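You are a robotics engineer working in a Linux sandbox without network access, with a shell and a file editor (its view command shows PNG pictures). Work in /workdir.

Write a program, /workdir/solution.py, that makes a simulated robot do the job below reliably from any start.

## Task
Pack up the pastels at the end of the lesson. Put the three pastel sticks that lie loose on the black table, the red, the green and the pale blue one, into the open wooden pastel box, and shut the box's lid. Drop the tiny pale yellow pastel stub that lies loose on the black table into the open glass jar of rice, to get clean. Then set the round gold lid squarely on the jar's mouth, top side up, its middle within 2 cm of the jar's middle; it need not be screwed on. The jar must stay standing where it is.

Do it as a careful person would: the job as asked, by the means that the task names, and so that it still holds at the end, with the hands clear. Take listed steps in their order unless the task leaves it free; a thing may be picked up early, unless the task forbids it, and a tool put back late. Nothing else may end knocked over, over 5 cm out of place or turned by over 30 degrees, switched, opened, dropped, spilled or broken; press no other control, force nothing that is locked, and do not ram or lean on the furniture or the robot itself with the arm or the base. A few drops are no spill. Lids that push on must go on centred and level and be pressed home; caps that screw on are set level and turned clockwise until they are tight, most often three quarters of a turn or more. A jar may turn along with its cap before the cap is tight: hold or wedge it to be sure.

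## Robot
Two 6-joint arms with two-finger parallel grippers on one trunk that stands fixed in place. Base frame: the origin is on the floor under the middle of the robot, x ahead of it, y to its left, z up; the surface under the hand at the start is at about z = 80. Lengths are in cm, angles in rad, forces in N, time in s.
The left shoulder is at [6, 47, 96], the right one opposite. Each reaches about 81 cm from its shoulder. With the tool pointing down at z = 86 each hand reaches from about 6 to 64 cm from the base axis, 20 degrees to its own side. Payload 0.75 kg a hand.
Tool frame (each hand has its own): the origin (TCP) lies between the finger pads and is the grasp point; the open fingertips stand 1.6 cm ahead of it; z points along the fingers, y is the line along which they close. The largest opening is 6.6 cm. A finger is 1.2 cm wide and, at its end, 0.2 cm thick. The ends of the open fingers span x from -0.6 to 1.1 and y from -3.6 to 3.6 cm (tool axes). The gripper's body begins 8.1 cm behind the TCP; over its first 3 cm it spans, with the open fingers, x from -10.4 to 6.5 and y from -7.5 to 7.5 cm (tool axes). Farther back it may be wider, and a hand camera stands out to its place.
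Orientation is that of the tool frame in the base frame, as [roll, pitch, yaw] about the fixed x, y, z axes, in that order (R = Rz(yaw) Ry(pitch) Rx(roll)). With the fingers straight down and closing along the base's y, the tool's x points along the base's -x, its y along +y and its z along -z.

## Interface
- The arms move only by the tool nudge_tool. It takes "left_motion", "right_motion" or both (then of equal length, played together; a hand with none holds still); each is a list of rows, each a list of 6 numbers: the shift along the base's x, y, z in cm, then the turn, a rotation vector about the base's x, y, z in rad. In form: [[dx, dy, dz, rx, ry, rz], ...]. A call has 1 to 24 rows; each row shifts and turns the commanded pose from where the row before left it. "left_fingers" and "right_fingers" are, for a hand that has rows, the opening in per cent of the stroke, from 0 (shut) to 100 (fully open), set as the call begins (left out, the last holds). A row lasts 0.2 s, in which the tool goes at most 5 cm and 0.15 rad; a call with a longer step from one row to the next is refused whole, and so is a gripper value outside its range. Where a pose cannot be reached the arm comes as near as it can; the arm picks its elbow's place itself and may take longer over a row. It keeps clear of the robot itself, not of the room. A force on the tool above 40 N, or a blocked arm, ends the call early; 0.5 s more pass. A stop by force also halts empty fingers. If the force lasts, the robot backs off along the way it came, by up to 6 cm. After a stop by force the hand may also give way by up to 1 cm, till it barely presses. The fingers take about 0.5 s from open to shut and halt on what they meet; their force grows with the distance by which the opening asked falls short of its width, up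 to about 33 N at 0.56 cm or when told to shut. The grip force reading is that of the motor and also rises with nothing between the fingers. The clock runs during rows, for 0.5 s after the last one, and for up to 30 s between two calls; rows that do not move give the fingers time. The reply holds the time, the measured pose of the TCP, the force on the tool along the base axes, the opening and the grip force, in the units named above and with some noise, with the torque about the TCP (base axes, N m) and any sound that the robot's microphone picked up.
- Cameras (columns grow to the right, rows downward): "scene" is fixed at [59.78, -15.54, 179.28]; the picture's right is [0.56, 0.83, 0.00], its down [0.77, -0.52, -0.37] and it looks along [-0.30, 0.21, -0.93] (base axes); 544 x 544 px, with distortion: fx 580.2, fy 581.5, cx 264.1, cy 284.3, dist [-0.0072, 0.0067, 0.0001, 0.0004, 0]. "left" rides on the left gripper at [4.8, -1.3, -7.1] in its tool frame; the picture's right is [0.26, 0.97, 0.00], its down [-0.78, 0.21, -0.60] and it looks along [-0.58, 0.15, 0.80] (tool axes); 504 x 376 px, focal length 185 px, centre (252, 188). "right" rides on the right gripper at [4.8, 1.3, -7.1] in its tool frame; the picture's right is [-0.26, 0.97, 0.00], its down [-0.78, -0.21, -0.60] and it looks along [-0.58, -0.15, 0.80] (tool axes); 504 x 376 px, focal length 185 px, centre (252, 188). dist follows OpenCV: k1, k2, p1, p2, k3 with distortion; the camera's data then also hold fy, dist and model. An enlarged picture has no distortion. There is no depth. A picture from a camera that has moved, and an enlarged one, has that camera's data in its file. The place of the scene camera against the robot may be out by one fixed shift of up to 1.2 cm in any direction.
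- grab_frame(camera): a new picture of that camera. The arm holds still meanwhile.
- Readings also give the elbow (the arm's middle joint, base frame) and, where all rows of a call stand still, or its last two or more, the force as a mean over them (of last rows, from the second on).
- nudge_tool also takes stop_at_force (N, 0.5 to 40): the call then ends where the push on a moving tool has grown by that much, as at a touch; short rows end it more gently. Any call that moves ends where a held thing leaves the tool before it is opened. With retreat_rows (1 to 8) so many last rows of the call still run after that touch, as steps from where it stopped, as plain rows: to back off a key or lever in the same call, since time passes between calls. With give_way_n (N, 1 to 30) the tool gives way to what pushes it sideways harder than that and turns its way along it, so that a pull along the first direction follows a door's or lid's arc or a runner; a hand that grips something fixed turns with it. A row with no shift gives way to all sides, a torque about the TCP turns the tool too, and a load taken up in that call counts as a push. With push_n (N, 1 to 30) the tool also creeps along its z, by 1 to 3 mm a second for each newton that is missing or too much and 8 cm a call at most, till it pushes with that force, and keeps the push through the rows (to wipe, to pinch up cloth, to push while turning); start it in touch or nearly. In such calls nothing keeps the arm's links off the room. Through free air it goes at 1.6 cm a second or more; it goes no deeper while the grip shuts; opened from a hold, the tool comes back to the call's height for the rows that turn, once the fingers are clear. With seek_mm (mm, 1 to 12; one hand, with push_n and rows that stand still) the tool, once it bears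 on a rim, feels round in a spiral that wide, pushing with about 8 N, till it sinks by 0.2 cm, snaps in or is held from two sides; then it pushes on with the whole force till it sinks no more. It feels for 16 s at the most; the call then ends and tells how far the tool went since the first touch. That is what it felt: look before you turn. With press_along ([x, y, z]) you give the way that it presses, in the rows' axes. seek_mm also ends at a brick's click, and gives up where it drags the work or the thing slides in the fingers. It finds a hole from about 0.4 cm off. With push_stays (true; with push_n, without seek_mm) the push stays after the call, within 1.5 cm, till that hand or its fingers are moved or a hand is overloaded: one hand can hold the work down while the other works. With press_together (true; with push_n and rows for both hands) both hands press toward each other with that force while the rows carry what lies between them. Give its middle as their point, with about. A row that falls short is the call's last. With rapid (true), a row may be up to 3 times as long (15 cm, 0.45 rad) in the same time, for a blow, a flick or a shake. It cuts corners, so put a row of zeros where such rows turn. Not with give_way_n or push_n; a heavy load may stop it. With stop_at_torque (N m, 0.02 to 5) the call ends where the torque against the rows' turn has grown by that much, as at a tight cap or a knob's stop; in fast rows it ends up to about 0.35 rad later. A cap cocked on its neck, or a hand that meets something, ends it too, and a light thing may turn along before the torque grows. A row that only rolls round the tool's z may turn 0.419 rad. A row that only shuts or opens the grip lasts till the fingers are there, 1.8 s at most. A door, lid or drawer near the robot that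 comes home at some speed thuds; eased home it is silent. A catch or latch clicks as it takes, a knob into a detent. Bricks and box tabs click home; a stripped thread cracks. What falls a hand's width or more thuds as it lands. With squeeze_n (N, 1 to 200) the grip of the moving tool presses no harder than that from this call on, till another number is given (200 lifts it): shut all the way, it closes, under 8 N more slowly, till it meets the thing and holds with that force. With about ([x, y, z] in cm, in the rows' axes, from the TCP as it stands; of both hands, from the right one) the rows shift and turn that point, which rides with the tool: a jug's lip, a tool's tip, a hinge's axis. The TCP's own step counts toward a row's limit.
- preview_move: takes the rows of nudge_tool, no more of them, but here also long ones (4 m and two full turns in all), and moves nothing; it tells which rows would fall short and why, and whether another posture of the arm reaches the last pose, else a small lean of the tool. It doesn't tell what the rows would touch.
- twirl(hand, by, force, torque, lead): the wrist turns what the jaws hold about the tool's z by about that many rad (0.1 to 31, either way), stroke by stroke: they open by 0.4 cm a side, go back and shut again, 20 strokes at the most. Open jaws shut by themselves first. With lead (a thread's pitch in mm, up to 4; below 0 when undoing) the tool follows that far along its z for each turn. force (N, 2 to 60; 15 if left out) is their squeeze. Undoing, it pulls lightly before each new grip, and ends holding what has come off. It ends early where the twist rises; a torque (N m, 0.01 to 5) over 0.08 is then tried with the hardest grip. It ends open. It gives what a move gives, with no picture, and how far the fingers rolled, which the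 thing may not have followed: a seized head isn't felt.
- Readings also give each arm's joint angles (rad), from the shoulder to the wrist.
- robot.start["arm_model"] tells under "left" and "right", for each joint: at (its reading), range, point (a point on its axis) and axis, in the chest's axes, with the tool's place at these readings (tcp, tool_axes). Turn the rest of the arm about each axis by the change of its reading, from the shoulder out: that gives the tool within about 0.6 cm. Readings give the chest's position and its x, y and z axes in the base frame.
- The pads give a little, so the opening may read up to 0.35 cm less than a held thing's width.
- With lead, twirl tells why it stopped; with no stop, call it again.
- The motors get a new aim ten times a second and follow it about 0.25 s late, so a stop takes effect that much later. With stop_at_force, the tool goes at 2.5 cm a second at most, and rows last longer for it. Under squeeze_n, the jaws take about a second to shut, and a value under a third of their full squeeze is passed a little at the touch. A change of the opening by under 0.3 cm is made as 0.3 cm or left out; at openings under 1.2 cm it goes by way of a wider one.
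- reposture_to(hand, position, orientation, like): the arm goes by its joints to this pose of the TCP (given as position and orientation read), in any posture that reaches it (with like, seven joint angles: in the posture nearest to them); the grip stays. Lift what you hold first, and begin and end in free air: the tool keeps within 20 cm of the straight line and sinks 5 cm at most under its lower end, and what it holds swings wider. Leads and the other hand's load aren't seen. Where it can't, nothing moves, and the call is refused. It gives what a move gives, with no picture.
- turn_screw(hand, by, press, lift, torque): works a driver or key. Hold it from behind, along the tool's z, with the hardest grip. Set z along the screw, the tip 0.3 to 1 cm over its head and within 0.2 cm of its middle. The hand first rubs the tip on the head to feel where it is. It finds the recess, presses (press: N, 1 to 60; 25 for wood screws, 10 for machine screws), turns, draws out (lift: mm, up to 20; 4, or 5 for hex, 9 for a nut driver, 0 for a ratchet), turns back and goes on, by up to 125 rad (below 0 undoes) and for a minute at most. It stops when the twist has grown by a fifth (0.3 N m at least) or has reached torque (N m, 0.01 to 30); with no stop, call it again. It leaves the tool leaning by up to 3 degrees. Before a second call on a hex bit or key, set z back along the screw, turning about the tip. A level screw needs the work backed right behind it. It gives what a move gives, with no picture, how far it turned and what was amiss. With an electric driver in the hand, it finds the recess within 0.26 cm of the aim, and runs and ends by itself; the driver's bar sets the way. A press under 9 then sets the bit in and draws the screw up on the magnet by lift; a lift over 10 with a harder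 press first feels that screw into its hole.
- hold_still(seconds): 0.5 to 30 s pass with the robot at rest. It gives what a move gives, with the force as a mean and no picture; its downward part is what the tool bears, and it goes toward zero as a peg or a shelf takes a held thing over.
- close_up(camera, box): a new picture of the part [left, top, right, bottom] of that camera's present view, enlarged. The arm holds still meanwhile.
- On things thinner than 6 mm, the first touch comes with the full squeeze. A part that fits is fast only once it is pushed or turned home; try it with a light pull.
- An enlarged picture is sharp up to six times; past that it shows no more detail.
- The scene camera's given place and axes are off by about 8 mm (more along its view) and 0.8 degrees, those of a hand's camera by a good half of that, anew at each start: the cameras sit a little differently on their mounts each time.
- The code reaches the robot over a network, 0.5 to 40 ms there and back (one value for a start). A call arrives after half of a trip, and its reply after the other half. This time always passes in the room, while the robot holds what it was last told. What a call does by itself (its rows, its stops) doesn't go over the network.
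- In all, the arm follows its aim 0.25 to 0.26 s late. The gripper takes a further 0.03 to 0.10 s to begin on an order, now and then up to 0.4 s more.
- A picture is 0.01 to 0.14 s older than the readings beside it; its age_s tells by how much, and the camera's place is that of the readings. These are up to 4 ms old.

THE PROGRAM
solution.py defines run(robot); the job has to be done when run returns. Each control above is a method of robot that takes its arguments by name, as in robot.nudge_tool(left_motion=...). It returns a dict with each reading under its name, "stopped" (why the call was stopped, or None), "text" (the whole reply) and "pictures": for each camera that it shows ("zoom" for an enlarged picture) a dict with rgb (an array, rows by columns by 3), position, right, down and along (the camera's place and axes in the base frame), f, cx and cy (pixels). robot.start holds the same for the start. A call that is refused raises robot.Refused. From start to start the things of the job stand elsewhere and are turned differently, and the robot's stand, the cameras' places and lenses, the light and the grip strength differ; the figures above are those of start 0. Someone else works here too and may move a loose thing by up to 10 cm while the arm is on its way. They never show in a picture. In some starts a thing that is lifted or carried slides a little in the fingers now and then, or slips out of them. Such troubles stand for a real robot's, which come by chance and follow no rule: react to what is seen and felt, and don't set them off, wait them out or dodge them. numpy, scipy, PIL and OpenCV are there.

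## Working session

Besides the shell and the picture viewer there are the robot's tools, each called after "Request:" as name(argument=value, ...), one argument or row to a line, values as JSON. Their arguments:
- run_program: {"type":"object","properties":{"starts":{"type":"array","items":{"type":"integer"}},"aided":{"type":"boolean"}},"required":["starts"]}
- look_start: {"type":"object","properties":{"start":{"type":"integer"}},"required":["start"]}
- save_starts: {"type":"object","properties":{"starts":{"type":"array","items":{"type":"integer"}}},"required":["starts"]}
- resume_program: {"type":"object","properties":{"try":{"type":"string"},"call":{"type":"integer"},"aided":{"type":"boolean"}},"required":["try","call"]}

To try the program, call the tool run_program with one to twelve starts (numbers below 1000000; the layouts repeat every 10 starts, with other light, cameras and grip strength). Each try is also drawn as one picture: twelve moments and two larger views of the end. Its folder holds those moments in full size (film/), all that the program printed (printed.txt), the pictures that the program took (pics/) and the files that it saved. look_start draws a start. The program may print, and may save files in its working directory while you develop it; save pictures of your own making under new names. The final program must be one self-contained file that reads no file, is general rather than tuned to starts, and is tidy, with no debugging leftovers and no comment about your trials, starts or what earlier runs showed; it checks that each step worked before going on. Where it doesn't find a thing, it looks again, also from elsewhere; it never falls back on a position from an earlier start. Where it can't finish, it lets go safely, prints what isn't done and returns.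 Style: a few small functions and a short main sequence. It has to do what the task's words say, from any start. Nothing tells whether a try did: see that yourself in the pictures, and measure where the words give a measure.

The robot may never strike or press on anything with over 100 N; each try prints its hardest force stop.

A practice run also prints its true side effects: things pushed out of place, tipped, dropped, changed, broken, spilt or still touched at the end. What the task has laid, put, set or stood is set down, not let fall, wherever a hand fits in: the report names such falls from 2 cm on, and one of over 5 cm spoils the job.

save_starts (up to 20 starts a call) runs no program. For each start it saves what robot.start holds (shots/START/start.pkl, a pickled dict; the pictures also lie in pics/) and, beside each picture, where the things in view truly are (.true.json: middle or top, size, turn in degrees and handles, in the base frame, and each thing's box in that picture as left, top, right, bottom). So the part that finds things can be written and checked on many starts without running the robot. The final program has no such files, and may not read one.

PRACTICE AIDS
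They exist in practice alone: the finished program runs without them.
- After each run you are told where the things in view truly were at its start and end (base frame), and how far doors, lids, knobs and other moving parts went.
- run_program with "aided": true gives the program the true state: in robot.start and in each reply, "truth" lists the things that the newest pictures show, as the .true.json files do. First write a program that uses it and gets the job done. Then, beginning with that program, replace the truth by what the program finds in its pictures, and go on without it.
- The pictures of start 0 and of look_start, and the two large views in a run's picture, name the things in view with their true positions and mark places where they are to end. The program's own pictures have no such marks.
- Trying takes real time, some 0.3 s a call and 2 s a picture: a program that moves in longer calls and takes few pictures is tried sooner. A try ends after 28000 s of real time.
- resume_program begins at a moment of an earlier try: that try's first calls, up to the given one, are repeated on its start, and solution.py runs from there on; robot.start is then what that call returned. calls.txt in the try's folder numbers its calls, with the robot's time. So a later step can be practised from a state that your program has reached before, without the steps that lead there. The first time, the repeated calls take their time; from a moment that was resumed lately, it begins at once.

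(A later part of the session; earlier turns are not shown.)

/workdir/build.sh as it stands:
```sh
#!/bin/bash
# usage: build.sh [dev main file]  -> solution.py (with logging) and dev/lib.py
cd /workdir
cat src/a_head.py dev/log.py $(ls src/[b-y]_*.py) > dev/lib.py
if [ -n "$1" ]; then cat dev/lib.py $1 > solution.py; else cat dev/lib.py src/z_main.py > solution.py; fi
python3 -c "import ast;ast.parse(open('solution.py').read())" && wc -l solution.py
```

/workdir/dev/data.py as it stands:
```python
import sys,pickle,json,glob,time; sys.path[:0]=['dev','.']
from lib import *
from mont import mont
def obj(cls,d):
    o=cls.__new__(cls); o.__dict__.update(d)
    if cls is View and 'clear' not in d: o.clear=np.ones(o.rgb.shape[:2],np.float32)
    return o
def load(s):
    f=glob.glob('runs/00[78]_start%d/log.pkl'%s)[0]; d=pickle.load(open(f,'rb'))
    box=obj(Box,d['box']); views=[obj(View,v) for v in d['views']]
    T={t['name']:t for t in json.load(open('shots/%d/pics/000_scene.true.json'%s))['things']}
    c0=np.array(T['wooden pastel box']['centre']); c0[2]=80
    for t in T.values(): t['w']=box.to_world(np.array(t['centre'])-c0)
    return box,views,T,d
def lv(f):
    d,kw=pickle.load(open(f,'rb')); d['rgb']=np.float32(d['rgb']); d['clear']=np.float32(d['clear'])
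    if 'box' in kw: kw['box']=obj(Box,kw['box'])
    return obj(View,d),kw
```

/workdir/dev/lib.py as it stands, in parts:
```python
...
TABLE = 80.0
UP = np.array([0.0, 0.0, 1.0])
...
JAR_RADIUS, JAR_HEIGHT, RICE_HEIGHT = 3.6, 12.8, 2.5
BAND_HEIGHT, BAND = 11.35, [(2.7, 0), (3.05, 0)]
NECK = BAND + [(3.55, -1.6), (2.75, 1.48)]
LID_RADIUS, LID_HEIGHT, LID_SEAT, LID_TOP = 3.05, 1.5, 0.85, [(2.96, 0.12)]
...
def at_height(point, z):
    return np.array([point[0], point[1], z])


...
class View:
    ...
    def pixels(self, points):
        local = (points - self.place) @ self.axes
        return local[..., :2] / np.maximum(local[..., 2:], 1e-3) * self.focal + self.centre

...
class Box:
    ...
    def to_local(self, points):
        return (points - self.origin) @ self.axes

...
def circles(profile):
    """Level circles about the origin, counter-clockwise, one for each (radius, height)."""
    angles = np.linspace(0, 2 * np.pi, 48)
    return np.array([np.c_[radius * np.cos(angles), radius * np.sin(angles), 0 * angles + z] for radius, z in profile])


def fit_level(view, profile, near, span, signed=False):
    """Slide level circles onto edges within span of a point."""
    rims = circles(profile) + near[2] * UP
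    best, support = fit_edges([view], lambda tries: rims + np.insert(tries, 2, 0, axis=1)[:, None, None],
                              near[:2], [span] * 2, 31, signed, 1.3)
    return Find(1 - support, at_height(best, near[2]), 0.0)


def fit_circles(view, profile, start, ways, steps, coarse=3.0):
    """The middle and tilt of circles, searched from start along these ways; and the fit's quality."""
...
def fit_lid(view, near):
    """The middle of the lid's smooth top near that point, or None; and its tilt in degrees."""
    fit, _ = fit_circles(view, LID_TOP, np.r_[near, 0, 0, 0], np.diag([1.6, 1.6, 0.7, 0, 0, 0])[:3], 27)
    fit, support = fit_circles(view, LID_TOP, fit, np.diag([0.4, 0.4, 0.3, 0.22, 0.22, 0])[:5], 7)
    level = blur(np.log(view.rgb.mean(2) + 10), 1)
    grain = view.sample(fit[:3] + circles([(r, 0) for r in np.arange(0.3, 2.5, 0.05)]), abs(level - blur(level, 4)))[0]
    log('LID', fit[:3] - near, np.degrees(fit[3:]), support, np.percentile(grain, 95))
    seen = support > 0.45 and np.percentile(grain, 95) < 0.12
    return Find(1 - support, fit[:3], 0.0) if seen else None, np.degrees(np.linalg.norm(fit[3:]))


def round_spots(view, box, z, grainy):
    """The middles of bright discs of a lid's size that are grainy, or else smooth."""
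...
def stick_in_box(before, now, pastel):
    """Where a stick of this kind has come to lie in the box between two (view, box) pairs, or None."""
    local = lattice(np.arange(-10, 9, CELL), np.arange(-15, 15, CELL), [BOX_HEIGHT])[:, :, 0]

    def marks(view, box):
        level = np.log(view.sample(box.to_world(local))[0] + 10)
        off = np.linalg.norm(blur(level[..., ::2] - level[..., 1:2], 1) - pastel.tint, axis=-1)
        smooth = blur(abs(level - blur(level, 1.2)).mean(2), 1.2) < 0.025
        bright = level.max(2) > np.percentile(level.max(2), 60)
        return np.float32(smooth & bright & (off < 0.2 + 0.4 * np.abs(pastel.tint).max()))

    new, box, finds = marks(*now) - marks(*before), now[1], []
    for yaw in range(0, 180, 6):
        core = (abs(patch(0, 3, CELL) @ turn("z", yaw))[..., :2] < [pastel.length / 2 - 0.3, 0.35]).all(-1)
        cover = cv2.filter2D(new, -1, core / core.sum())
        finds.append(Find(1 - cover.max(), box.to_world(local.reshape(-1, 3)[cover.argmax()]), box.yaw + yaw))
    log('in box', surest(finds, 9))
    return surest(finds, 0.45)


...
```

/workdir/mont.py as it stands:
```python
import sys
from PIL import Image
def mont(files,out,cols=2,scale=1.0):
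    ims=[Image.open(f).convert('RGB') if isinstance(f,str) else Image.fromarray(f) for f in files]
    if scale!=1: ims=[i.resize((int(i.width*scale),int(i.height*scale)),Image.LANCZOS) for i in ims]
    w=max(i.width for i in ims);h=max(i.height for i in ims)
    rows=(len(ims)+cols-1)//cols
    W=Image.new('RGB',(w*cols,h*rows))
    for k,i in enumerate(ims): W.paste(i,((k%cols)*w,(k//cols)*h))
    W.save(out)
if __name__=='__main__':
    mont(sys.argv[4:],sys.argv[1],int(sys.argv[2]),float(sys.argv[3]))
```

```bash
cd /workdir; sed -i 's/return surest(finds, 0.45)/return surest(finds, 0.55)/' src/g_find.py; ./build.sh; cat > dev/t30.py <<'E'
from data import *
import lib
lib.log=lambda *a:None
ims=[]
for f in sorted(glob.glob('runs/019_start*/v*_capped.pkl')+glob.glob('runs/018_start*/v*_capped.pkl')):
    v,kw=lv(f); near=kw['jar']+2.45*UP
    fit0, s0 = fit_circles(v, LID_TOP, np.r_[near, 0, 0, 0], np.diag([1.6, 1.6, 0.7, 0, 0, 0])[:3], 27)
    fit, s1 = fit_circles(v, LID_TOP, fit0, np.diag([0.4, 0.4, 0.3, 0.22, 0.22, 0])[:5], 7)
    print(f[5:],fit0[:3]-near,round(s0,2),fit[:3]-near,np.degrees(fit[3:]),round(s1,2))
    im=np.uint8(v.rgb).copy()
    for q,c in ((fit0,(0,255,0)),(fit,(255,0,0))):
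        pts=circles(LID_TOP)[0]@Rotation.from_rotvec(-q[3:]).as_matrix()+q[:3]
        for p in v.pixels(pts): cv2.circle(im,tuple(np.int32(p)),1,c,-1)
    ims.append(im)
ims+= [ims[0]*0]*(-len(ims)%3)
cv2.imwrite('pics/m.png',np.vstack([np.hstack(ims[i:i+3]) for i in range(0,len(ims),3)])[...,::-1])
E
python3 dev/t30.py
```

```text
1425 solution.py
018_start1010/v074_capped.pkl [-0.    0.08 -0.36] 0.71 [-0.09 -0.02 -0.22] [0.68 1.37 0.  ] 0.76
018_start331/v082_capped.pkl [-0.34 -0.18 -0.34] 0.72 [-0.41 -0.2  -0.23] [-1.03  1.82  0.  ] 0.75
018_start447/v079_capped.pkl [ 0.09 -0.02 -0.32] 0.73 [ 0.05 -0.09 -0.27] [2.16 0.79 0.  ] 0.75
018_start668/v074_capped.pkl [-0.01 -0.17 -0.27] 0.65 [-0.02 -0.01 -0.45] [-0.34 -1.82  0.  ] 0.66
018_start774/v074_capped.pkl [-0.11 -0.07 -0.05] 0.75 [-0.17 -0.07  0.05] [0.1 0.  0. ] 0.76
018_start886/v079_capped.pkl [-0.02 -0.17 -0.18] 0.73 [-0.06 -0.18 -0.14] [-1.24  0.    0.  ] 0.74
019_start40/v120_capped.pkl [-0.02 -0.01 -0.35] 0.7 [-0.41 -0.42 -0.35] [17.96 -9.19  0.  ] 0.59
019_start40/v129_capped.pkl [-0.19  0.03 -0.28] 0.73 [-0.24  0.05 -0.17] [-0.8   1.48  0.  ] 0.77
019_start41/v132_capped.pkl [-0.06 -0.09 -0.38] 0.74 [-0.13 -0.12 -0.25] [0.11 0.8  0.  ] 0.76
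019_start42/v104_capped.pkl [-0.02 -0.13 -0.36] 0.69 [-0.25 -0.28 -0.63] [  8.75 -13.05   0.  ] 0.65
019_start42/v113_capped.pkl [ 0.03 -0.07 -0.42] 0.76 [-0.11 -0.02 -0.23] [-0.67  0.12  0.  ] 0.82
019_start43/v161_capped.pkl [-0.01  0.03 -0.48] 0.76 [ 0.06 -0.03 -0.56] [3.74 1.7  0.  ] 0.76
019_start44/v129_capped.pkl [-0.26 -0.25 -0.16] 0.76 [-0.29 -0.26 -0.09] [-0.45  0.    0.  ] 0.78
019_start45/v103_capped.pkl [-1.55 -1.72 -0.28] 0.8 [-1.56 -1.71 -0.26] [-0.34  0.79  0.  ] 0.8
```

View /workdir/pics/m.png

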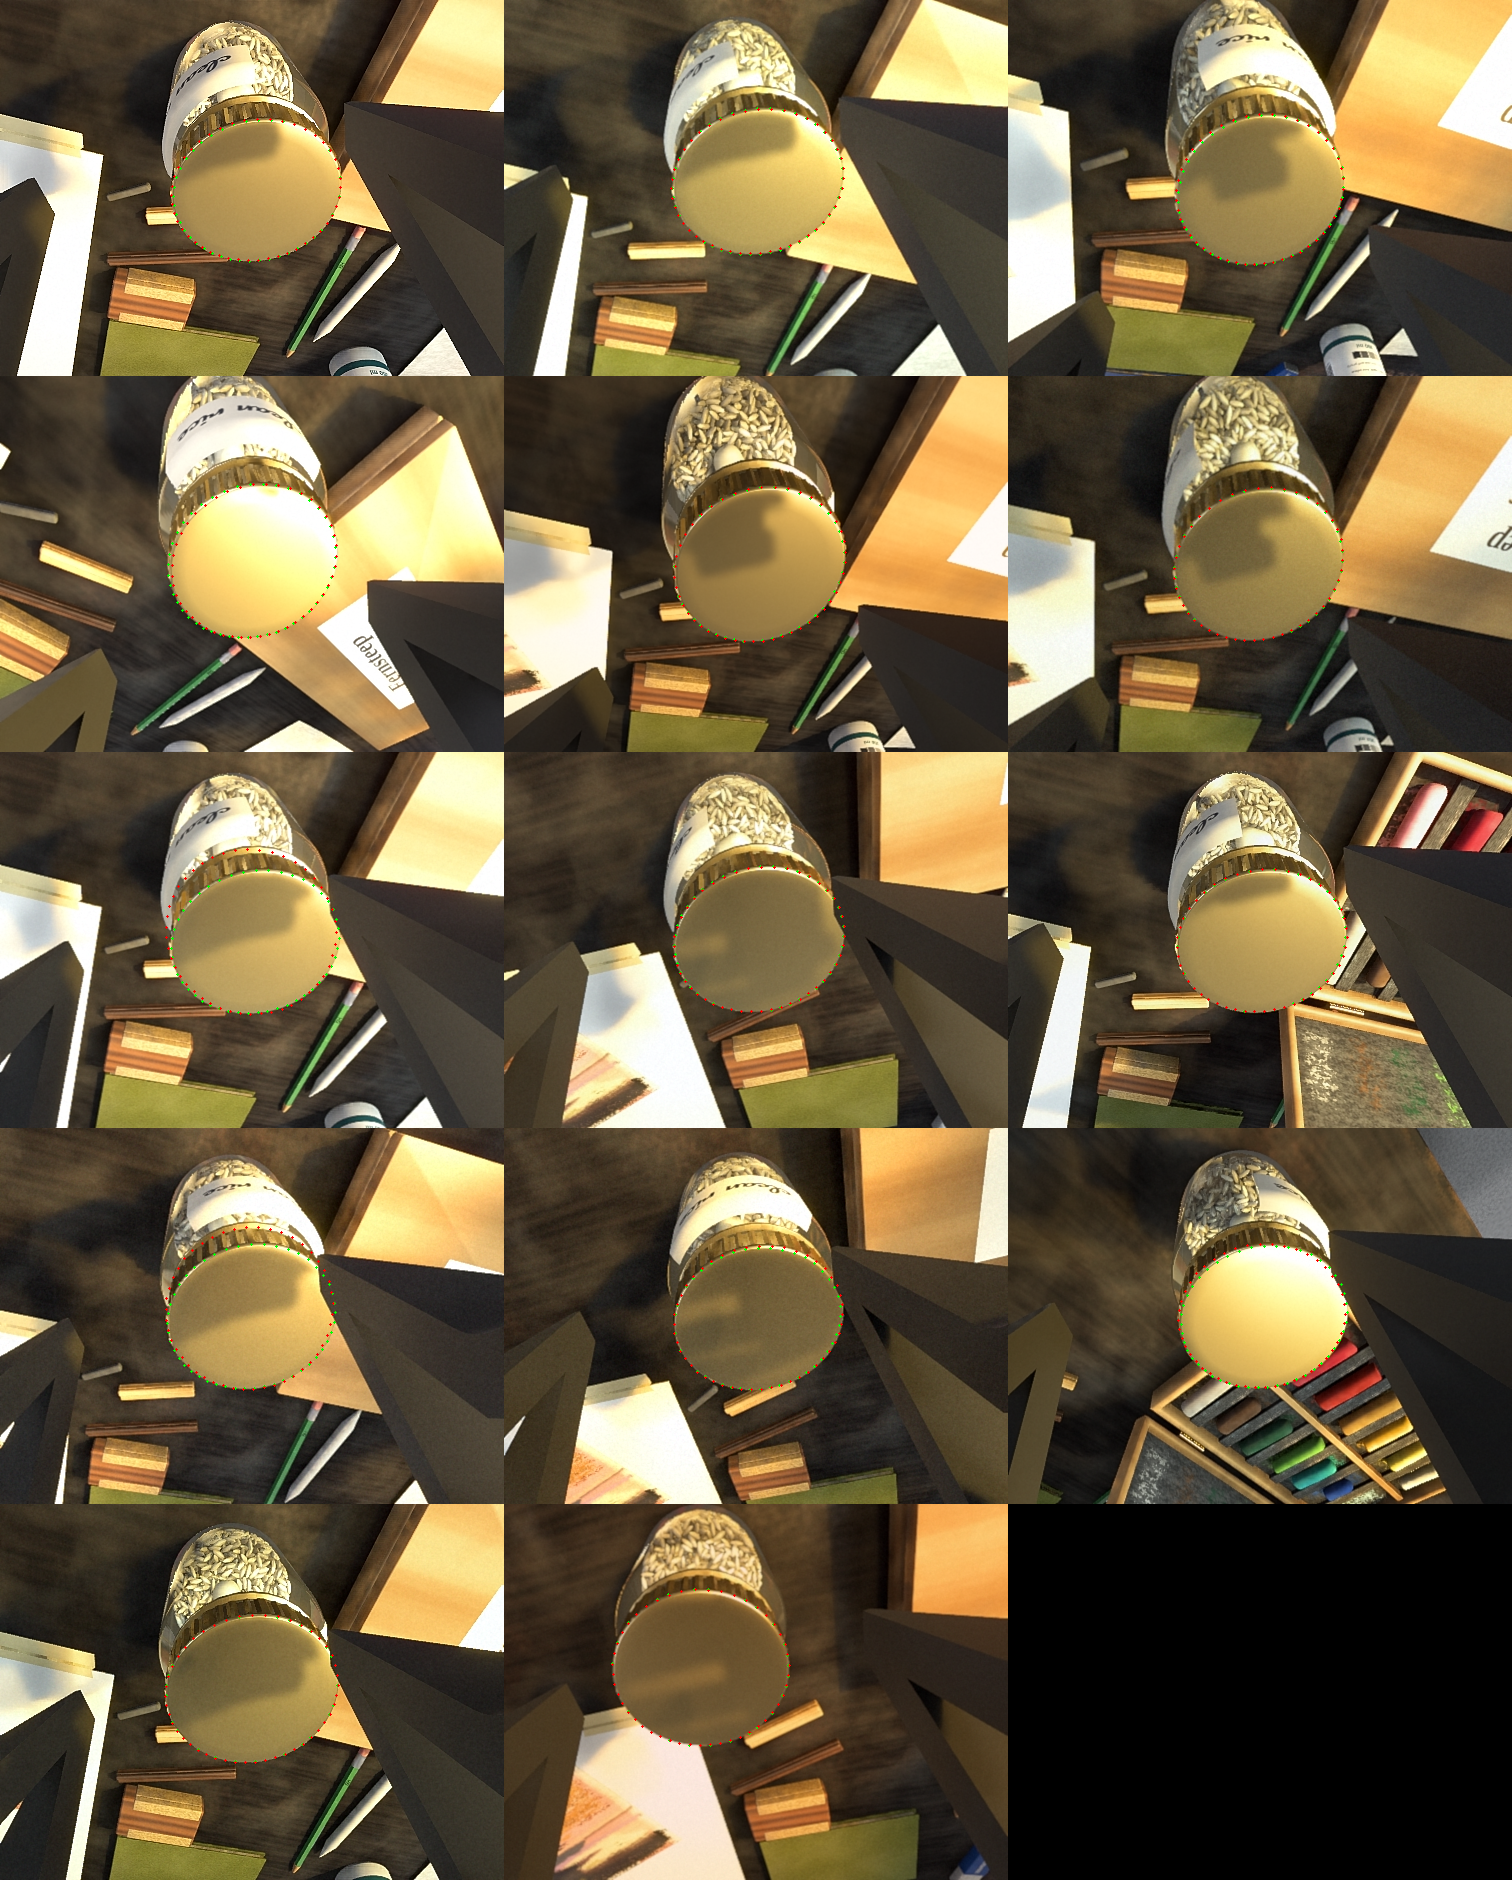

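```bash
cd /workdir; python3 - <<'E'
p='src/g_find.py'; s=open(p).read()
s=s.replace('''    fit, _ = fit_circles(view, LID_TOP, np.r_[near, 0, 0, 0], np.diag([1.6, 1.6, 0.7, 0, 0, 0])[:3], 27)
    fit, support = fit_circles(view, LID_TOP, fit, np.diag([0.4, 0.4, 0.3, 0.22, 0.22, 0])[:5], 7)
''','''    flat = fit_circles(view, LID_TOP, np.r_[near, 0, 0, 0], np.diag([2.0, 2.0, 0.8, 0, 0, 0])[:3], 31)
    tilted = fit_circles(view, LID_TOP, flat[0], np.diag([0.4, 0.4, 0.3, 0.22, 0.22, 0])[:5], 7)
    fit, support = tilted if tilted[1] > flat[1] + 0.03 else flat
''')
open(p,'w').write(s)
E
./build.sh; grep -n "found jar" runs/01[5-9]*/log.txt runs/020*/log.txt | awk '{print $1,$NF}' | sed 's/runs.//;s/.log.txt//' | tr '\n' ' ' | cut -c1-3500; cat > dev/t31.py <<'E'
from data import *
import lib
lib.log=lambda *a:None
for d in sorted(glob.glob('runs/01[589]_start*')+glob.glob('runs/020_start*')):
    s=int(d.split('start')[1])
    T={t['name']:t for t in json.load(open('shots/%d/pics/000_scene.true.json'%(s%10)))['things']}
    c0=np.array(T['wooden pastel box']['centre']); 
    out=[]
    for f in sorted(glob.glob(d+'/v*_tile.pkl'))[:8]:
        v,kw=lv(f); box=kw['box']
        for spot in round_spots(v,box,TABLE+RICE_HEIGHT,True):
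            a=fit_level(v,BAND,at_height(spot,TABLE+BAND_HEIGHT),0.9); b=fit_level(v,NECK,at_height(spot,TABLE+BAND_HEIGHT),0.9)
            tr=(np.array(T['rice jar']['centre'])-c0)[:2] if 'rice jar' in T else 0
            out.append('%s B%.2f %s N%.2f %s'%(f[-12:-9],a.doubt,(box.to_local(a.centre)[:2]-tr).round(1),b.doubt,(box.to_local(b.centre)[:2]-tr).round(1)))
    print(d[5:],' | '.join(out))
E
python3 dev/t31.py
```

```text
1426 solution.py
015_start1010:9:found 0.45 015_start1010:361:found 0.32 015_start102:9:found 0.38 015_start215:9:found 0.44 015_start215:361:found 0.25 015_start331:9:found 0.46 015_start447:9:found 0.35 015_start447:366:found 0.34 015_start447:383:found 0.34 015_start447:400:found 0.34 015_start553:9:found 0.48 015_start668:9:found 0.44 015_start668:281:found 0.4 015_start668:298:found 0.39 015_start668:315:found 0.41 015_start774:9:found 0.36 015_start774:347:found 0.28 015_start774:474:found 0.29 015_start886:9:found 0.41 015_start886:454:found 0.4 015_start886:651:found 0.46 015_start999:9:found 0.48 017_start33:9:found 0.34 017_start39:9:found 0.44 018_start1010:9:found 0.45 018_start331:9:found 0.46 018_start331:221:found 0.46 018_start447:9:found 0.35 018_start668:9:found 0.44 018_start774:9:found 0.36 018_start886:9:found 0.41 019_start40:10:found 0.42 019_start40:46:found 0.42 019_start40:80:found 0.42 019_start40:157:found 0.42 019_start40:309:found 0.42 019_start40:367:found 0.39 019_start41:10:found 0.41 019_start41:167:found 0.4 019_start41:175:found 0.38 019_start41:183:found 0.39 019_start41:191:found 0.39 019_start41:229:found 0.4 019_start41:255:found 0.4 019_start42:10:found 0.4 019_start42:121:found 0.42 019_start42:186:found 0.42 019_start42:343:found 0.51 019_start43:10:found 0.37 019_start43:92:found 0.37 019_start43:158:found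 0.37 019_start43:186:found 0.35 019_start43:251:found 0.35 019_start43:311:found 0.35 019_start43:341:found 0.35 019_start44:10:found None 019_start44:35:found None 019_start44:105:found None 019_start44:140:found None 019_start44:171:found None 019_start44:306:found 0.36 019_start45:10:found 0.35 019_start45:92:found 0.35 019_start45:112:found 0.35 019_start45:271:found 0.55 020_start46:9:found 0.42 020_start47:9:found 0.42 020_start48:9:found 0.37 020_start49:9:found 0.42 020_start49:139:found 0.43 020_start49:162:found 0.42 020_start50:9:found 0.47 020_start51:9:found 0.44 
015_start1010 002 B0.86 [-0.7 -2. ] N0.87 [-0.6 -2.3] | 003 B0.68 [-0.9  0.3] N0.71 [-0.8  0.3] | 006 B0.45 [-0.  0.] N0.42 [-0.1  0. ] | 007 B0.76 [-1.1 -1.7] N0.78 [ 0.3 -1.2] | 007 B0.69 [ 9.3 10.6] N0.70 [ 9.4 11. ] | 007 B0.72 [ 8.5 25.1] N0.72 [ 8.5 24.8] | 007 B0.79 [11.  2.] N0.80 [10.2  1.3] | 008 B0.78 [ 9.4 13.9] N0.77 [ 9.4 13.6] | 009 B0.80 [ 8.6 32.9] N0.80 [ 8.6 33. ]
015_start102 002 B0.85 [-3.5 -2.6] N0.84 [-2.1 -1.1] | 003 B0.41 [-0.2  0. ] N0.47 [-0.2  0. ] | 006 B0.38 [-0.2  0. ] N0.42 [-0.1 -0. ] | 006 B0.81 [ 17.4 -20.5] N0.82 [ 17.4 -21. ] | 007 B0.61 [0.4 0.1] N0.54 [ 0.3 -0. ] | 007 B0.74 [12.6  8.7] N0.76 [12.8  8.3] | 007 B0.80 [11.6 24.4] N0.79 [11.8 23.1] | 009 B0.81 [12.7 31.6] N0.84 [12.8 30.1]
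015_start215 002 B0.44 [0.1 0. ] N0.46 [ 0.1 -0. ] | 003 B0.44 [0. 0.] N0.45 [0.1 0. ] | 006 B0.59 [ 0.8 -0.2] N0.61 [0.6 0. ] | 006 B0.60 [10.8 14.5] N0.59 [11.4 14.6] | 006 B0.74 [20.8  1.6] N0.76 [20.8  1.6] | 006 B0.80 [ 22.8 -10.3] N0.86 [ 22.8 -10.3] | 007 B0.73 [ 1.  -0.2] N0.77 [ 1.2 -0.4] | 007 B0.68 [11.4 14.3] N0.70 [11.4 14.6] | 007 B0.73 [10.6 26. ] N0.73 [11.4 26.3] | 007 B0.83 [16.8 26.7] N0.84 [16.8 26.7] | 007 B0.75 [21.1  1.5] N0.76 [21.   2.6] | 008 B0.82 [14.9 21.3] N0.84 [14.7 21.5] | 008 B0.79 [17.1 29.8] N0.84 [17.  29.4] | 009 B1.00 [10.  74.9] N0.99 [10. 75.]
015_start331 002 B0.53 [-0.6  0.1] N0.49 [-0.2 -0.1] | 003 B0.48 [-0.1 -0.1] N0.46 [-0.1 -0. ] | 006 B0.46 [-0.1 -0.1] N0.44 [-0.1 -0. ] | 006 B0.69 [12.7 10.2] N0.69 [12.4 10.3] | 007 B0.56 [0.2 0.1] N0.56 [ 0.1 -0.3] | 007 B0.70 [12.6 10.2] N0.71 [11.5 10. ] | 007 B0.82 [17.9 25.7] N0.83 [18.  25.4] | 007 B0.81 [22.4 -1.9] N0.82 [22.4 -1.9] | 008 B0.76 [12.7 18.4] N0.77 [12.6 18.5] | 008 B0.77 [27.9 20.6] N0.81 [27.4 20.3] | 009 B0.99 [12.2 71.2] N0.98 [12.7 71.3]
015_start447 003 B0.54 [-0.2  0. ] N0.53 [-0.2  0.1] | 006 B0.35 [-0.2 -0. ] N0.41 [-0.1 -0. ] | 006 B0.74 [9.1 7.2] N0.76 [9.2 7.5] | 006 B0.80 [ 10.6 -21.9] N0.83 [ 11.  -21.7] | 006 B0.84 [ 19.7 -15.6] N0.88 [ 19.9 -15.7] | 007 B0.40 [-0.1  0. ] N0.45 [-0.1  0. ] | 007 B0.74 [7.6 7.9] N0.76 [7.7 8. ] | 007 B0.72 [15.8 -1.4] N0.79 [15.8 -1.9] | 008 B0.70 [ 5.8 15.6] N0.72 [ 5.9 16.1]
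015_start553 002 B0.52 [ 0.1 -0.1] N0.49 [ 0.2 -0.2] | 003 B0.48 [ 0.1 -0.1] N0.47 [ 0.2 -0.2] | 007 B0.58 [0.7 0.4] N0.64 [0.7 0.3] | 007 B0.70 [17.6  8.1] N0.71 [17.8  8.9] | 007 B0.83 [21.5 23.2] N0.83 [21.6 23.2] | 007 B0.63 [27.4 -3. ] N0.69 [27.4 -3. ]
015_start668 002 B0.63 [-0.7  0. ] N0.68 [-0.7  0. ] | 003 B0.50 [-0.1 -0. ] N0.49 [-0.1 -0. ] | 006 B0.44 [-0.1 -0. ] N0.43 [-0.1 -0. ] | 006 B0.83 [10.4  8.2] N0.83 [11.3  8.3] | 006 B0.81 [ 14.5 -19.5] N0.85 [ 15.1 -19.6] | 006 B0.84 [ 23.2 -14.3] N0.84 [ 22.6 -14.8] | 007 B0.61 [0.3 0.2] N0.60 [1.1 1.5] | 007 B0.80 [10.4  9.2] N0.81 [10.4  9.5] | 007 B0.77 [10.5 19.5] N0.81 [10.9 19.7] | 007 B0.68 [20.9 -0.9] N0.70 [20.6 -0.9]
015_start774 002 B0.54 [ 0.2 -0.4] N0.54 [ 0.4 -0.1] | 003 B0.78 [-0.9  0.4] N0.82 [-1.1  0.8] | 006 B0.36 [0.1 0. ] N0.41 [ 0.2 -0. ] | 007 B0.88 [-11.3   4.6] N0.88 [-11.3   4.6] | 007 B0.57 [ 0.2 -0.4] N0.57 [ 0.2 -0.3] | 007 B0.75 [ 8.4 24.8] N0.76 [ 8.4 24.7] | 007 B0.74 [ 9.4 11.6] N0.77 [ 9.4 11.3] | 008 B0.82 [ 9.3 17.6] N0.82 [ 9.3 17.6] | 008 B0.79 [ 8.4 24.7] N0.80 [ 8.4 24.7] | 009 B0.82 [10.1 31.4] N0.84 [10.  30.6]
015_start886 002 B0.42 [-0. -0.] N0.43 [0. 0.] | 003 B0.73 [-0.9  0.6] N0.75 [-0.9  0.6] | 006 B0.41 [0. 0.] N0.41 [ 0. -0.] | 007 B0.78 [ 0.4 -1.5] N0.81 [ 0.1 -1.5] | 007 B0.71 [10.3  9.7] N0.72 [10.   9.7] | 007 B0.70 [10.3 22.1] N0.70 [ 9.9 22.4] | 007 B0.78 [10.6  0.8] N0.80 [10.2  0.8] | 008 B0.78 [10.3 14.2] N0.79 [10.2 13.8]
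015_start999 002 B0.51 [-0.2  0.2] N0.55 [ 0.1 -0. ] | 003 B0.48 [0.1 0.1] N0.54 [-0.1 -0.1] | 006 B0.48 [0.1 0.1] N0.52 [-0.  -0.2] | 006 B0.70 [ 20.5 -18.1] N0.76 [ 20.4 -18. ] | 006 B0.81 [ 29.7 -13. ] N0.85 [ 29.7 -12.9] | 007 B0.78 [2.  3.1] N0.80 [1.7 3.1] | 007 B0.69 [16.6 13.1] N0.72 [16.7 12.6] | 007 B0.89 [23.3 29.3] N0.92 [22.8 29.4] | 007 B0.82 [27.8  1. ] N0.83 [27.4  0.9] | 008 B0.87 [22.9 29.8] N0.88 [22.9 29.8] | 009 B0.88 [18.2 73.7] N0.89 [17.9 73.4]
018_start1010 002 B0.86 [-0.7 -2. ] N0.87 [-0.6 -2.3] | 003 B0.68 [-0.9  0.3] N0.71 [-0.8  0.3] | 006 B0.45 [-0.  0.] N0.42 [-0.1  0. ] | 007 B0.76 [-1.1 -1.7] N0.78 [ 0.3 -1.2] | 007 B0.69 [ 9.3 10.6] N0.70 [ 9.4 11. ] | 007 B0.71 [ 8.5 25.1] N0.72 [ 8.5 24.8] | 007 B0.79 [11.  2.] N0.80 [10.2  1.3] | 008 B0.78 [ 9.4 13.9] N0.77 [ 9.4 13.6] | 009 B0.80 [ 8.6 32.9] N0.81 [ 8.6 33. ]
018_start331 002 B0.53 [-0.6  0.1] N0.49 [-0.2 -0.1] | 003 B0.48 [-0.1 -0.1] N0.46 [-0.1 -0. ] | 006 B0.46 [-0.1 -0.1] N0.44 [-0.1 -0. ] | 006 B0.69 [12.7 10.2] N0.69 [12.4 10.3] | 007 B0.56 [0.2 0.1] N0.56 [ 0.1 -0.3] | 007 B0.70 [12.6 10.2] N0.71 [11.5 10. ] | 007 B0.82 [17.9 25.7] N0.83 [18.  25.4] | 007 B0.81 [22.4 -1.9] N0.82 [22.4 -1.9] | 008 B0.76 [12.7 18.4] N0.77 [12.6 18.4] | 008 B0.77 [27.9 20.6] N0.81 [27.4 20.3] | 009 B0.99 [12.2 71.2] N0.98 [12.7 71.3]
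018_start447 003 B0.54 [-0.2  0. ] N0.53 [-0.2  0.1] | 006 B0.35 [-0.2 -0. ] N0.41 [-0.1 -0. ] | 006 B0.74 [9.1 7.2] N0.76 [9.2 7.5] | 006 B0.80 [ 10.6 -21.9] N0.83 [ 11.  -21.7] | 006 B0.84 [ 19.7 -15.6] N0.88 [ 19.9 -15.7] | 007 B0.40 [-0.1  0. ] N0.45 [-0.1  0. ] | 007 B0.74 [7.6 7.9] N0.76 [7.7 8. ] | 007 B0.72 [15.8 -1.4] N0.79 [15.8 -1.9] | 008 B0.70 [ 5.8 15.6] N0.72 [ 5.9 16.1]
018_start668 002 B0.63 [-0.7  0. ] N0.68 [-0.7  0. ] | 003 B0.50 [-0.1 -0. ] N0.48 [-0.1 -0. ] | 006 B0.44 [-0.1 -0. ] N0.43 [-0. -0.] | 006 B0.83 [10.4  8.2] N0.83 [10.4  8.2] | 006 B0.81 [ 14.5 -19.5] N0.85 [ 15.1 -19.5] | 006 B0.84 [ 23.2 -14.3] N0.84 [ 22.6 -14.7] | 007 B0.61 [0.3 0.2] N0.60 [1.1 1.5] | 007 B0.80 [10.4  9.2] N0.81 [10.4  9.5] | 007 B0.77 [10.5 19.5] N0.81 [10.9 19.7] | 007 B0.68 [20.9 -0.9] N0.70 [20.6 -0.9]
018_start774 002 B0.54 [ 0.2 -0.4] N0.54 [ 0.4 -0.1] | 003 B0.78 [-0.9  0.4] N0.82 [-1.1  0.8] | 006 B0.36 [0.1 0. ] N0.41 [ 0.2 -0. ] | 007 B0.88 [-11.3   4.6] N0.88 [-11.3   4.6] | 007 B0.57 [ 0.2 -0.4] N0.57 [ 0.2 -0.3] | 007 B0.75 [ 8.4 24.8] N0.76 [ 8.4 24.7] | 007 B0.74 [ 9.4 11.6] N0.77 [ 9.4 11.3] | 008 B0.82 [ 9.3 17.6] N0.82 [ 9.3 17.6] | 008 B0.79 [ 8.4 24.7] N0.80 [ 8.4 24.7] | 009 B0.82 [10.1 31.4] N0.84 [10.  30.9]
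018_start886 002 B0.42 [-0. -0.] N0.43 [0. 0.] | 003 B0.73 [-0.9  0.6] N0.75 [-0.9  0.6] | 006 B0.41 [0. 0.] N0.41 [ 0. -0.] | 007 B0.78 [ 0.4 -1.5] N0.81 [ 0.1 -1.5] | 007 B0.71 [10.3  9.8] N0.72 [10.   9.7] | 007 B0.70 [10.3 22.1] N0.70 [ 9.9 22.4] | 007 B0.78 [10.6  0.8] N0.80 [10.2  0.8] | 008 B0.78 [10.3 14.2] N0.78 [10.2 13.8]
019_start40 002 B0.44 [-1.2 -6.1] N0.60 [-1.2 -6.1] | 003 B0.81 [-0.   2.1] N0.82 [-0.2  2.5] | 006 B0.42 [-0.1 -0. ] N0.47 [-0.1 -0. ] | 006 B0.86 [8.9 7.2] N0.86 [8.8 8.9] | 007 B0.66 [0.5 0.7] N0.62 [0.1 0.4] | 007 B0.85 [8.4 9.2] N0.86 [7.1 8.3] | 007 B0.76 [ 8.7 22.7] N0.77 [ 8.8 23.3] | 007 B0.77 [ 8.7 29.7] N0.79 [ 8.7 29.8] | 007 B0.77 [ 8.8 15.7] N0.79 [ 8.8 15.7] | 008 B0.75 [ 8.7 23.9] N0.77 [ 8.8 23.8] | 008 B0.73 [ 8.7 32. ] N0.77 [ 8.6 32.3] | 008 B0.74 [ 8.7 17.3] N0.76 [ 9.1 17.4]
019_start41 002 B0.43 [ 0.  -0.1] N0.44 [ 0.  -0.1] | 003 B0.45 [ 0.  -0.1] N0.46 [ 0. -0.] | 006 B0.41 [ 0.  -0.1] N0.43 [ 0.1 -0.1] | 006 B0.72 [13.4  9.4] N0.72 [13.4  9.3] | 006 B0.85 [ 18.8 -17.8] N0.87 [ 18.8 -17.8] | 007 B0.55 [-0.1  0.4] N0.57 [0.4 0.6] | 007 B0.73 [13.1  9.5] N0.73 [13.4  9.6] | 007 B0.71 [13.5 23.4] N0.70 [13.5 23.5] | 007 B0.73 [22.6 -1.6] N0.73 [22.3 -1.2] | 008 B0.72 [12.5 17.6] N0.74 [12.7 17.5] | 009 B0.66 [12.6 30.4] N0.68 [12.6 30.4]
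019_start42 002 B0.47 [-0.2  0.1] N0.46 [-0.1 -0. ] | 003 B0.46 [-0.1  0. ] N0.45 [-0.1  0. ] | 006 B0.40 [-0.2  0.1] N0.41 [-0.1  0. ] | 006 B0.69 [22.4 -4.3] N0.70 [21.9 -4.3] | 007 B0.43 [-0.2  0.1] N0.45 [-0. -0.] | 007 B0.68 [12.4  9.5] N0.71 [12.5  9.1] | 007 B0.88 [17.9 24.1] N0.90 [18.  24.1] | 007 B0.78 [23.  -3.1] N0.80 [23.2 -3.2] | 008 B0.84 [18.8 25.5] N0.86 [18.8 25.3] | 009 B1.00 [14.  72.5] N0.99 [15.3 72.5]
019_start43 002 B0.48 [-0.2 -0.4] N0.55 [-0.2 -0.4] | 003 B0.37 [-0.1 -0. ] N0.41 [-0.1 -0. ] | 006 B0.73 [ 24.7 -26.3] N0.75 [ 24.4 -25.4] | 007 B0.84 [-2.4  2.9] N0.84 [-2.1  1.3] | 007 B0.45 [ 0.2 -0.2] N0.46 [ 0.2 -0.3] | 007 B0.72 [18.   8.4] N0.75 [18.2  8.6] | 007 B0.75 [18.1 22.8] N0.77 [18.5 22. ]
019_start44 002 B0.79 [-1.  -0.6] N0.80 [-1.  -0.7] | 003 B0.79 [-0.5  2.4] N0.81 [-0.4  2.4] | 006 B0.73 [0.4 2.6] N0.67 [0.1 0.9] | 006 B0.83 [10.   7.9] N0.85 [9.8 7.6] | 007 B0.76 [ 9.5 28.9] N0.77 [ 9.4 28.9] | 007 B0.83 [9.8 8.4] N0.85 [9.7 8.4] | 008 B0.74 [ 8.4 33.3] N0.75 [ 9.1 32.5] | 008 B0.74 [ 9.1 18.9] N0.76 [ 9.4 18.5]
019_start45 002 B0.38 [ 0.1 -0. ] N0.39 [0.1 0.1] | 003 B0.67 [-0.5  0.6] N0.77 [-0.7  0.6] | 006 B0.35 [ 0.1 -0. ] N0.38 [0.1 0.1] | 007 B0.54 [1.6 2.1] N0.60 [0.9 1.5] | 007 B0.69 [11.4 13.8] N0.70 [11.5 14. ] | 007 B0.71 [11.2 28.2] N0.71 [11.6 28.2] | 007 B0.79 [13.5  5.3] N0.79 [13.3  5.2] | 008 B0.75 [11.2 18.8] N0.76 [11.4 18.8] | 008 B0.75 [11.5 25.8] N0.77 [11.5 24.9]
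020_start46 003 B0.60 [0.1 0. ] N0.63 [0.  0.1] | 006 B0.42 [0.1 0. ] N0.42 [0.1 0. ] | 006 B0.77 [11.1  9.4] N0.80 [10.9  9.3] | 007 B0.44 [0.1 0. ] N0.43 [0.1 0. ] | 007 B0.79 [10.5  9. ] N0.80 [10.5  9. ] | 007 B0.85 [13.2 27.1] N0.86 [14.  27.8] | 008 B0.83 [12.9 19.3] N0.85 [12.7 19.7]
020_start47 003 B0.45 [ 0. -0.] N0.46 [-0. -0.] | 006 B0.76 [-0.2 -1.2] N0.78 [-0.2 -1.2] | 006 B0.87 [ 18.9 -23.6] N0.88 [ 18.7 -23.6] | 007 B0.42 [ 0. -0.] N0.43 [-0. -0.] | 007 B0.70 [6.8 8.3] N0.73 [7.  8.3] | 007 B0.68 [ 6.8 22.6] N0.73 [ 6.8 22.6] | 007 B0.71 [16.5 -2.5] N0.72 [16.4 -1.9] | 008 B0.67 [ 6.8 16.4] N0.72 [ 6.8 16.4] | 008 B0.63 [20.9 19.3] N0.72 [20.5 19.2]
020_start48 003 B0.40 [0.1 0.1] N0.44 [0.1 0.1] | 006 B0.37 [0.1 0.1] N0.42 [0.1 0.1] | 007 B0.52 [0.5 0.1] N0.57 [0.5 0.2] | 007 B0.68 [9.7 9.8] N0.70 [9.8 9.8] | 007 B0.86 [16.  25.9] N0.85 [15.9 25.9] | 007 B0.77 [20.  -1.6] N0.84 [20.5 -1.4] | 008 B0.85 [16.1 26.6] N0.86 [15.7 25.8] | 009 B0.90 [10.4 72.6] N0.89 [10.3 71. ]
020_start49 002 B0.45 [-0.1  0. ] N0.50 [-0.1  0. ] | 003 B0.47 [-0.2  0. ] N0.52 [-0.1  0.1] | 006 B0.42 [-0.2  0. ] N0.50 [-0.  -0.1] | 007 B0.77 [1.5 3. ] N0.80 [1.5 3. ] | 007 B0.70 [16.6 13.1] N0.73 [16.5 12.7] | 007 B0.74 [26.9  1.4] N0.81 [26.9  1.4] | 009 B0.94 [19.8 74.6] N0.96 [21. 76.]
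020_start50 003 B0.62 [-0.6  1. ] N0.67 [-0.5  1.3] | 006 B0.47 [-0.   0.3] N0.43 [ 0.1 -0. ] | 007 B0.65 [ 0.3 -0.8] N0.69 [ 0.1 -0.8] | 007 B0.69 [ 9.7 10.6] N0.71 [ 9.6 11.1] | 007 B0.76 [ 9.6 24.5] N0.76 [ 9.3 25.6] | 008 B0.73 [ 8.4 13.1] N0.74 [ 8.4 13.1]
020_start51 002 B0.44 [-0.3 -0.2] N0.52 [-0.3 -0.2] | 003 B0.47 [ 0.2 -0.1] N0.44 [ 0.2 -0.1] | 006 B0.45 [ 0.2 -0.1] N0.41 [ 0.2 -0.1] | 006 B0.68 [12.9 10.2] N0.68 [11.7 10. ] | 006 B0.86 [15.5 13.1] N0.88 [14.4 12.7] | 007 B0.48 [ 0.2 -0.1] N0.45 [ 0.2 -0.1] | 007 B0.69 [13.   9.7] N0.69 [11.7 10. ] | 007 B0.86 [16.  24.7] N0.87 [16.4 24.8] | 007 B0.76 [22.  -1.6] N0.79 [22.3 -1.3] | 008 B0.74 [13.  17.4] N0.76 [12.6 17.5] | 008 B0.82 [27.8 21.6] N0.86 [28.1 21.9]
```

```bash
cd /workdir; cat > dev/t32.py <<'E'
from data import *
ims=[]
for d,ks in (('019_start44',(0,1,4,5)),('019_start40',(0,4))):
  for k in ks:
    f=sorted(glob.glob('runs/%s/v*_tile.pkl'%d))[k]
    v,kw=lv(f); im=np.uint8(v.rgb).copy()
    for spot in round_spots(v,kw['box'],TABLE+RICE_HEIGHT,True):
        cv2.circle(im,tuple(np.int32(v.pixels(spot))),4,(255,0,255),-1)
        for p in v.pixels(circles(BAND)[1]+at_height(spot,TABLE+BAND_HEIGHT)): cv2.circle(im,tuple(np.int32(p)),1,(0,255,0),-1)
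    ims.append(im)
cv2.imwrite('pics/m.png',np.vstack([np.hstack(ims[i:i+3]) for i in range(0,len(ims),3)])[...,::-1])
E
python3 dev/t32.py
```

```text
(no output)
```

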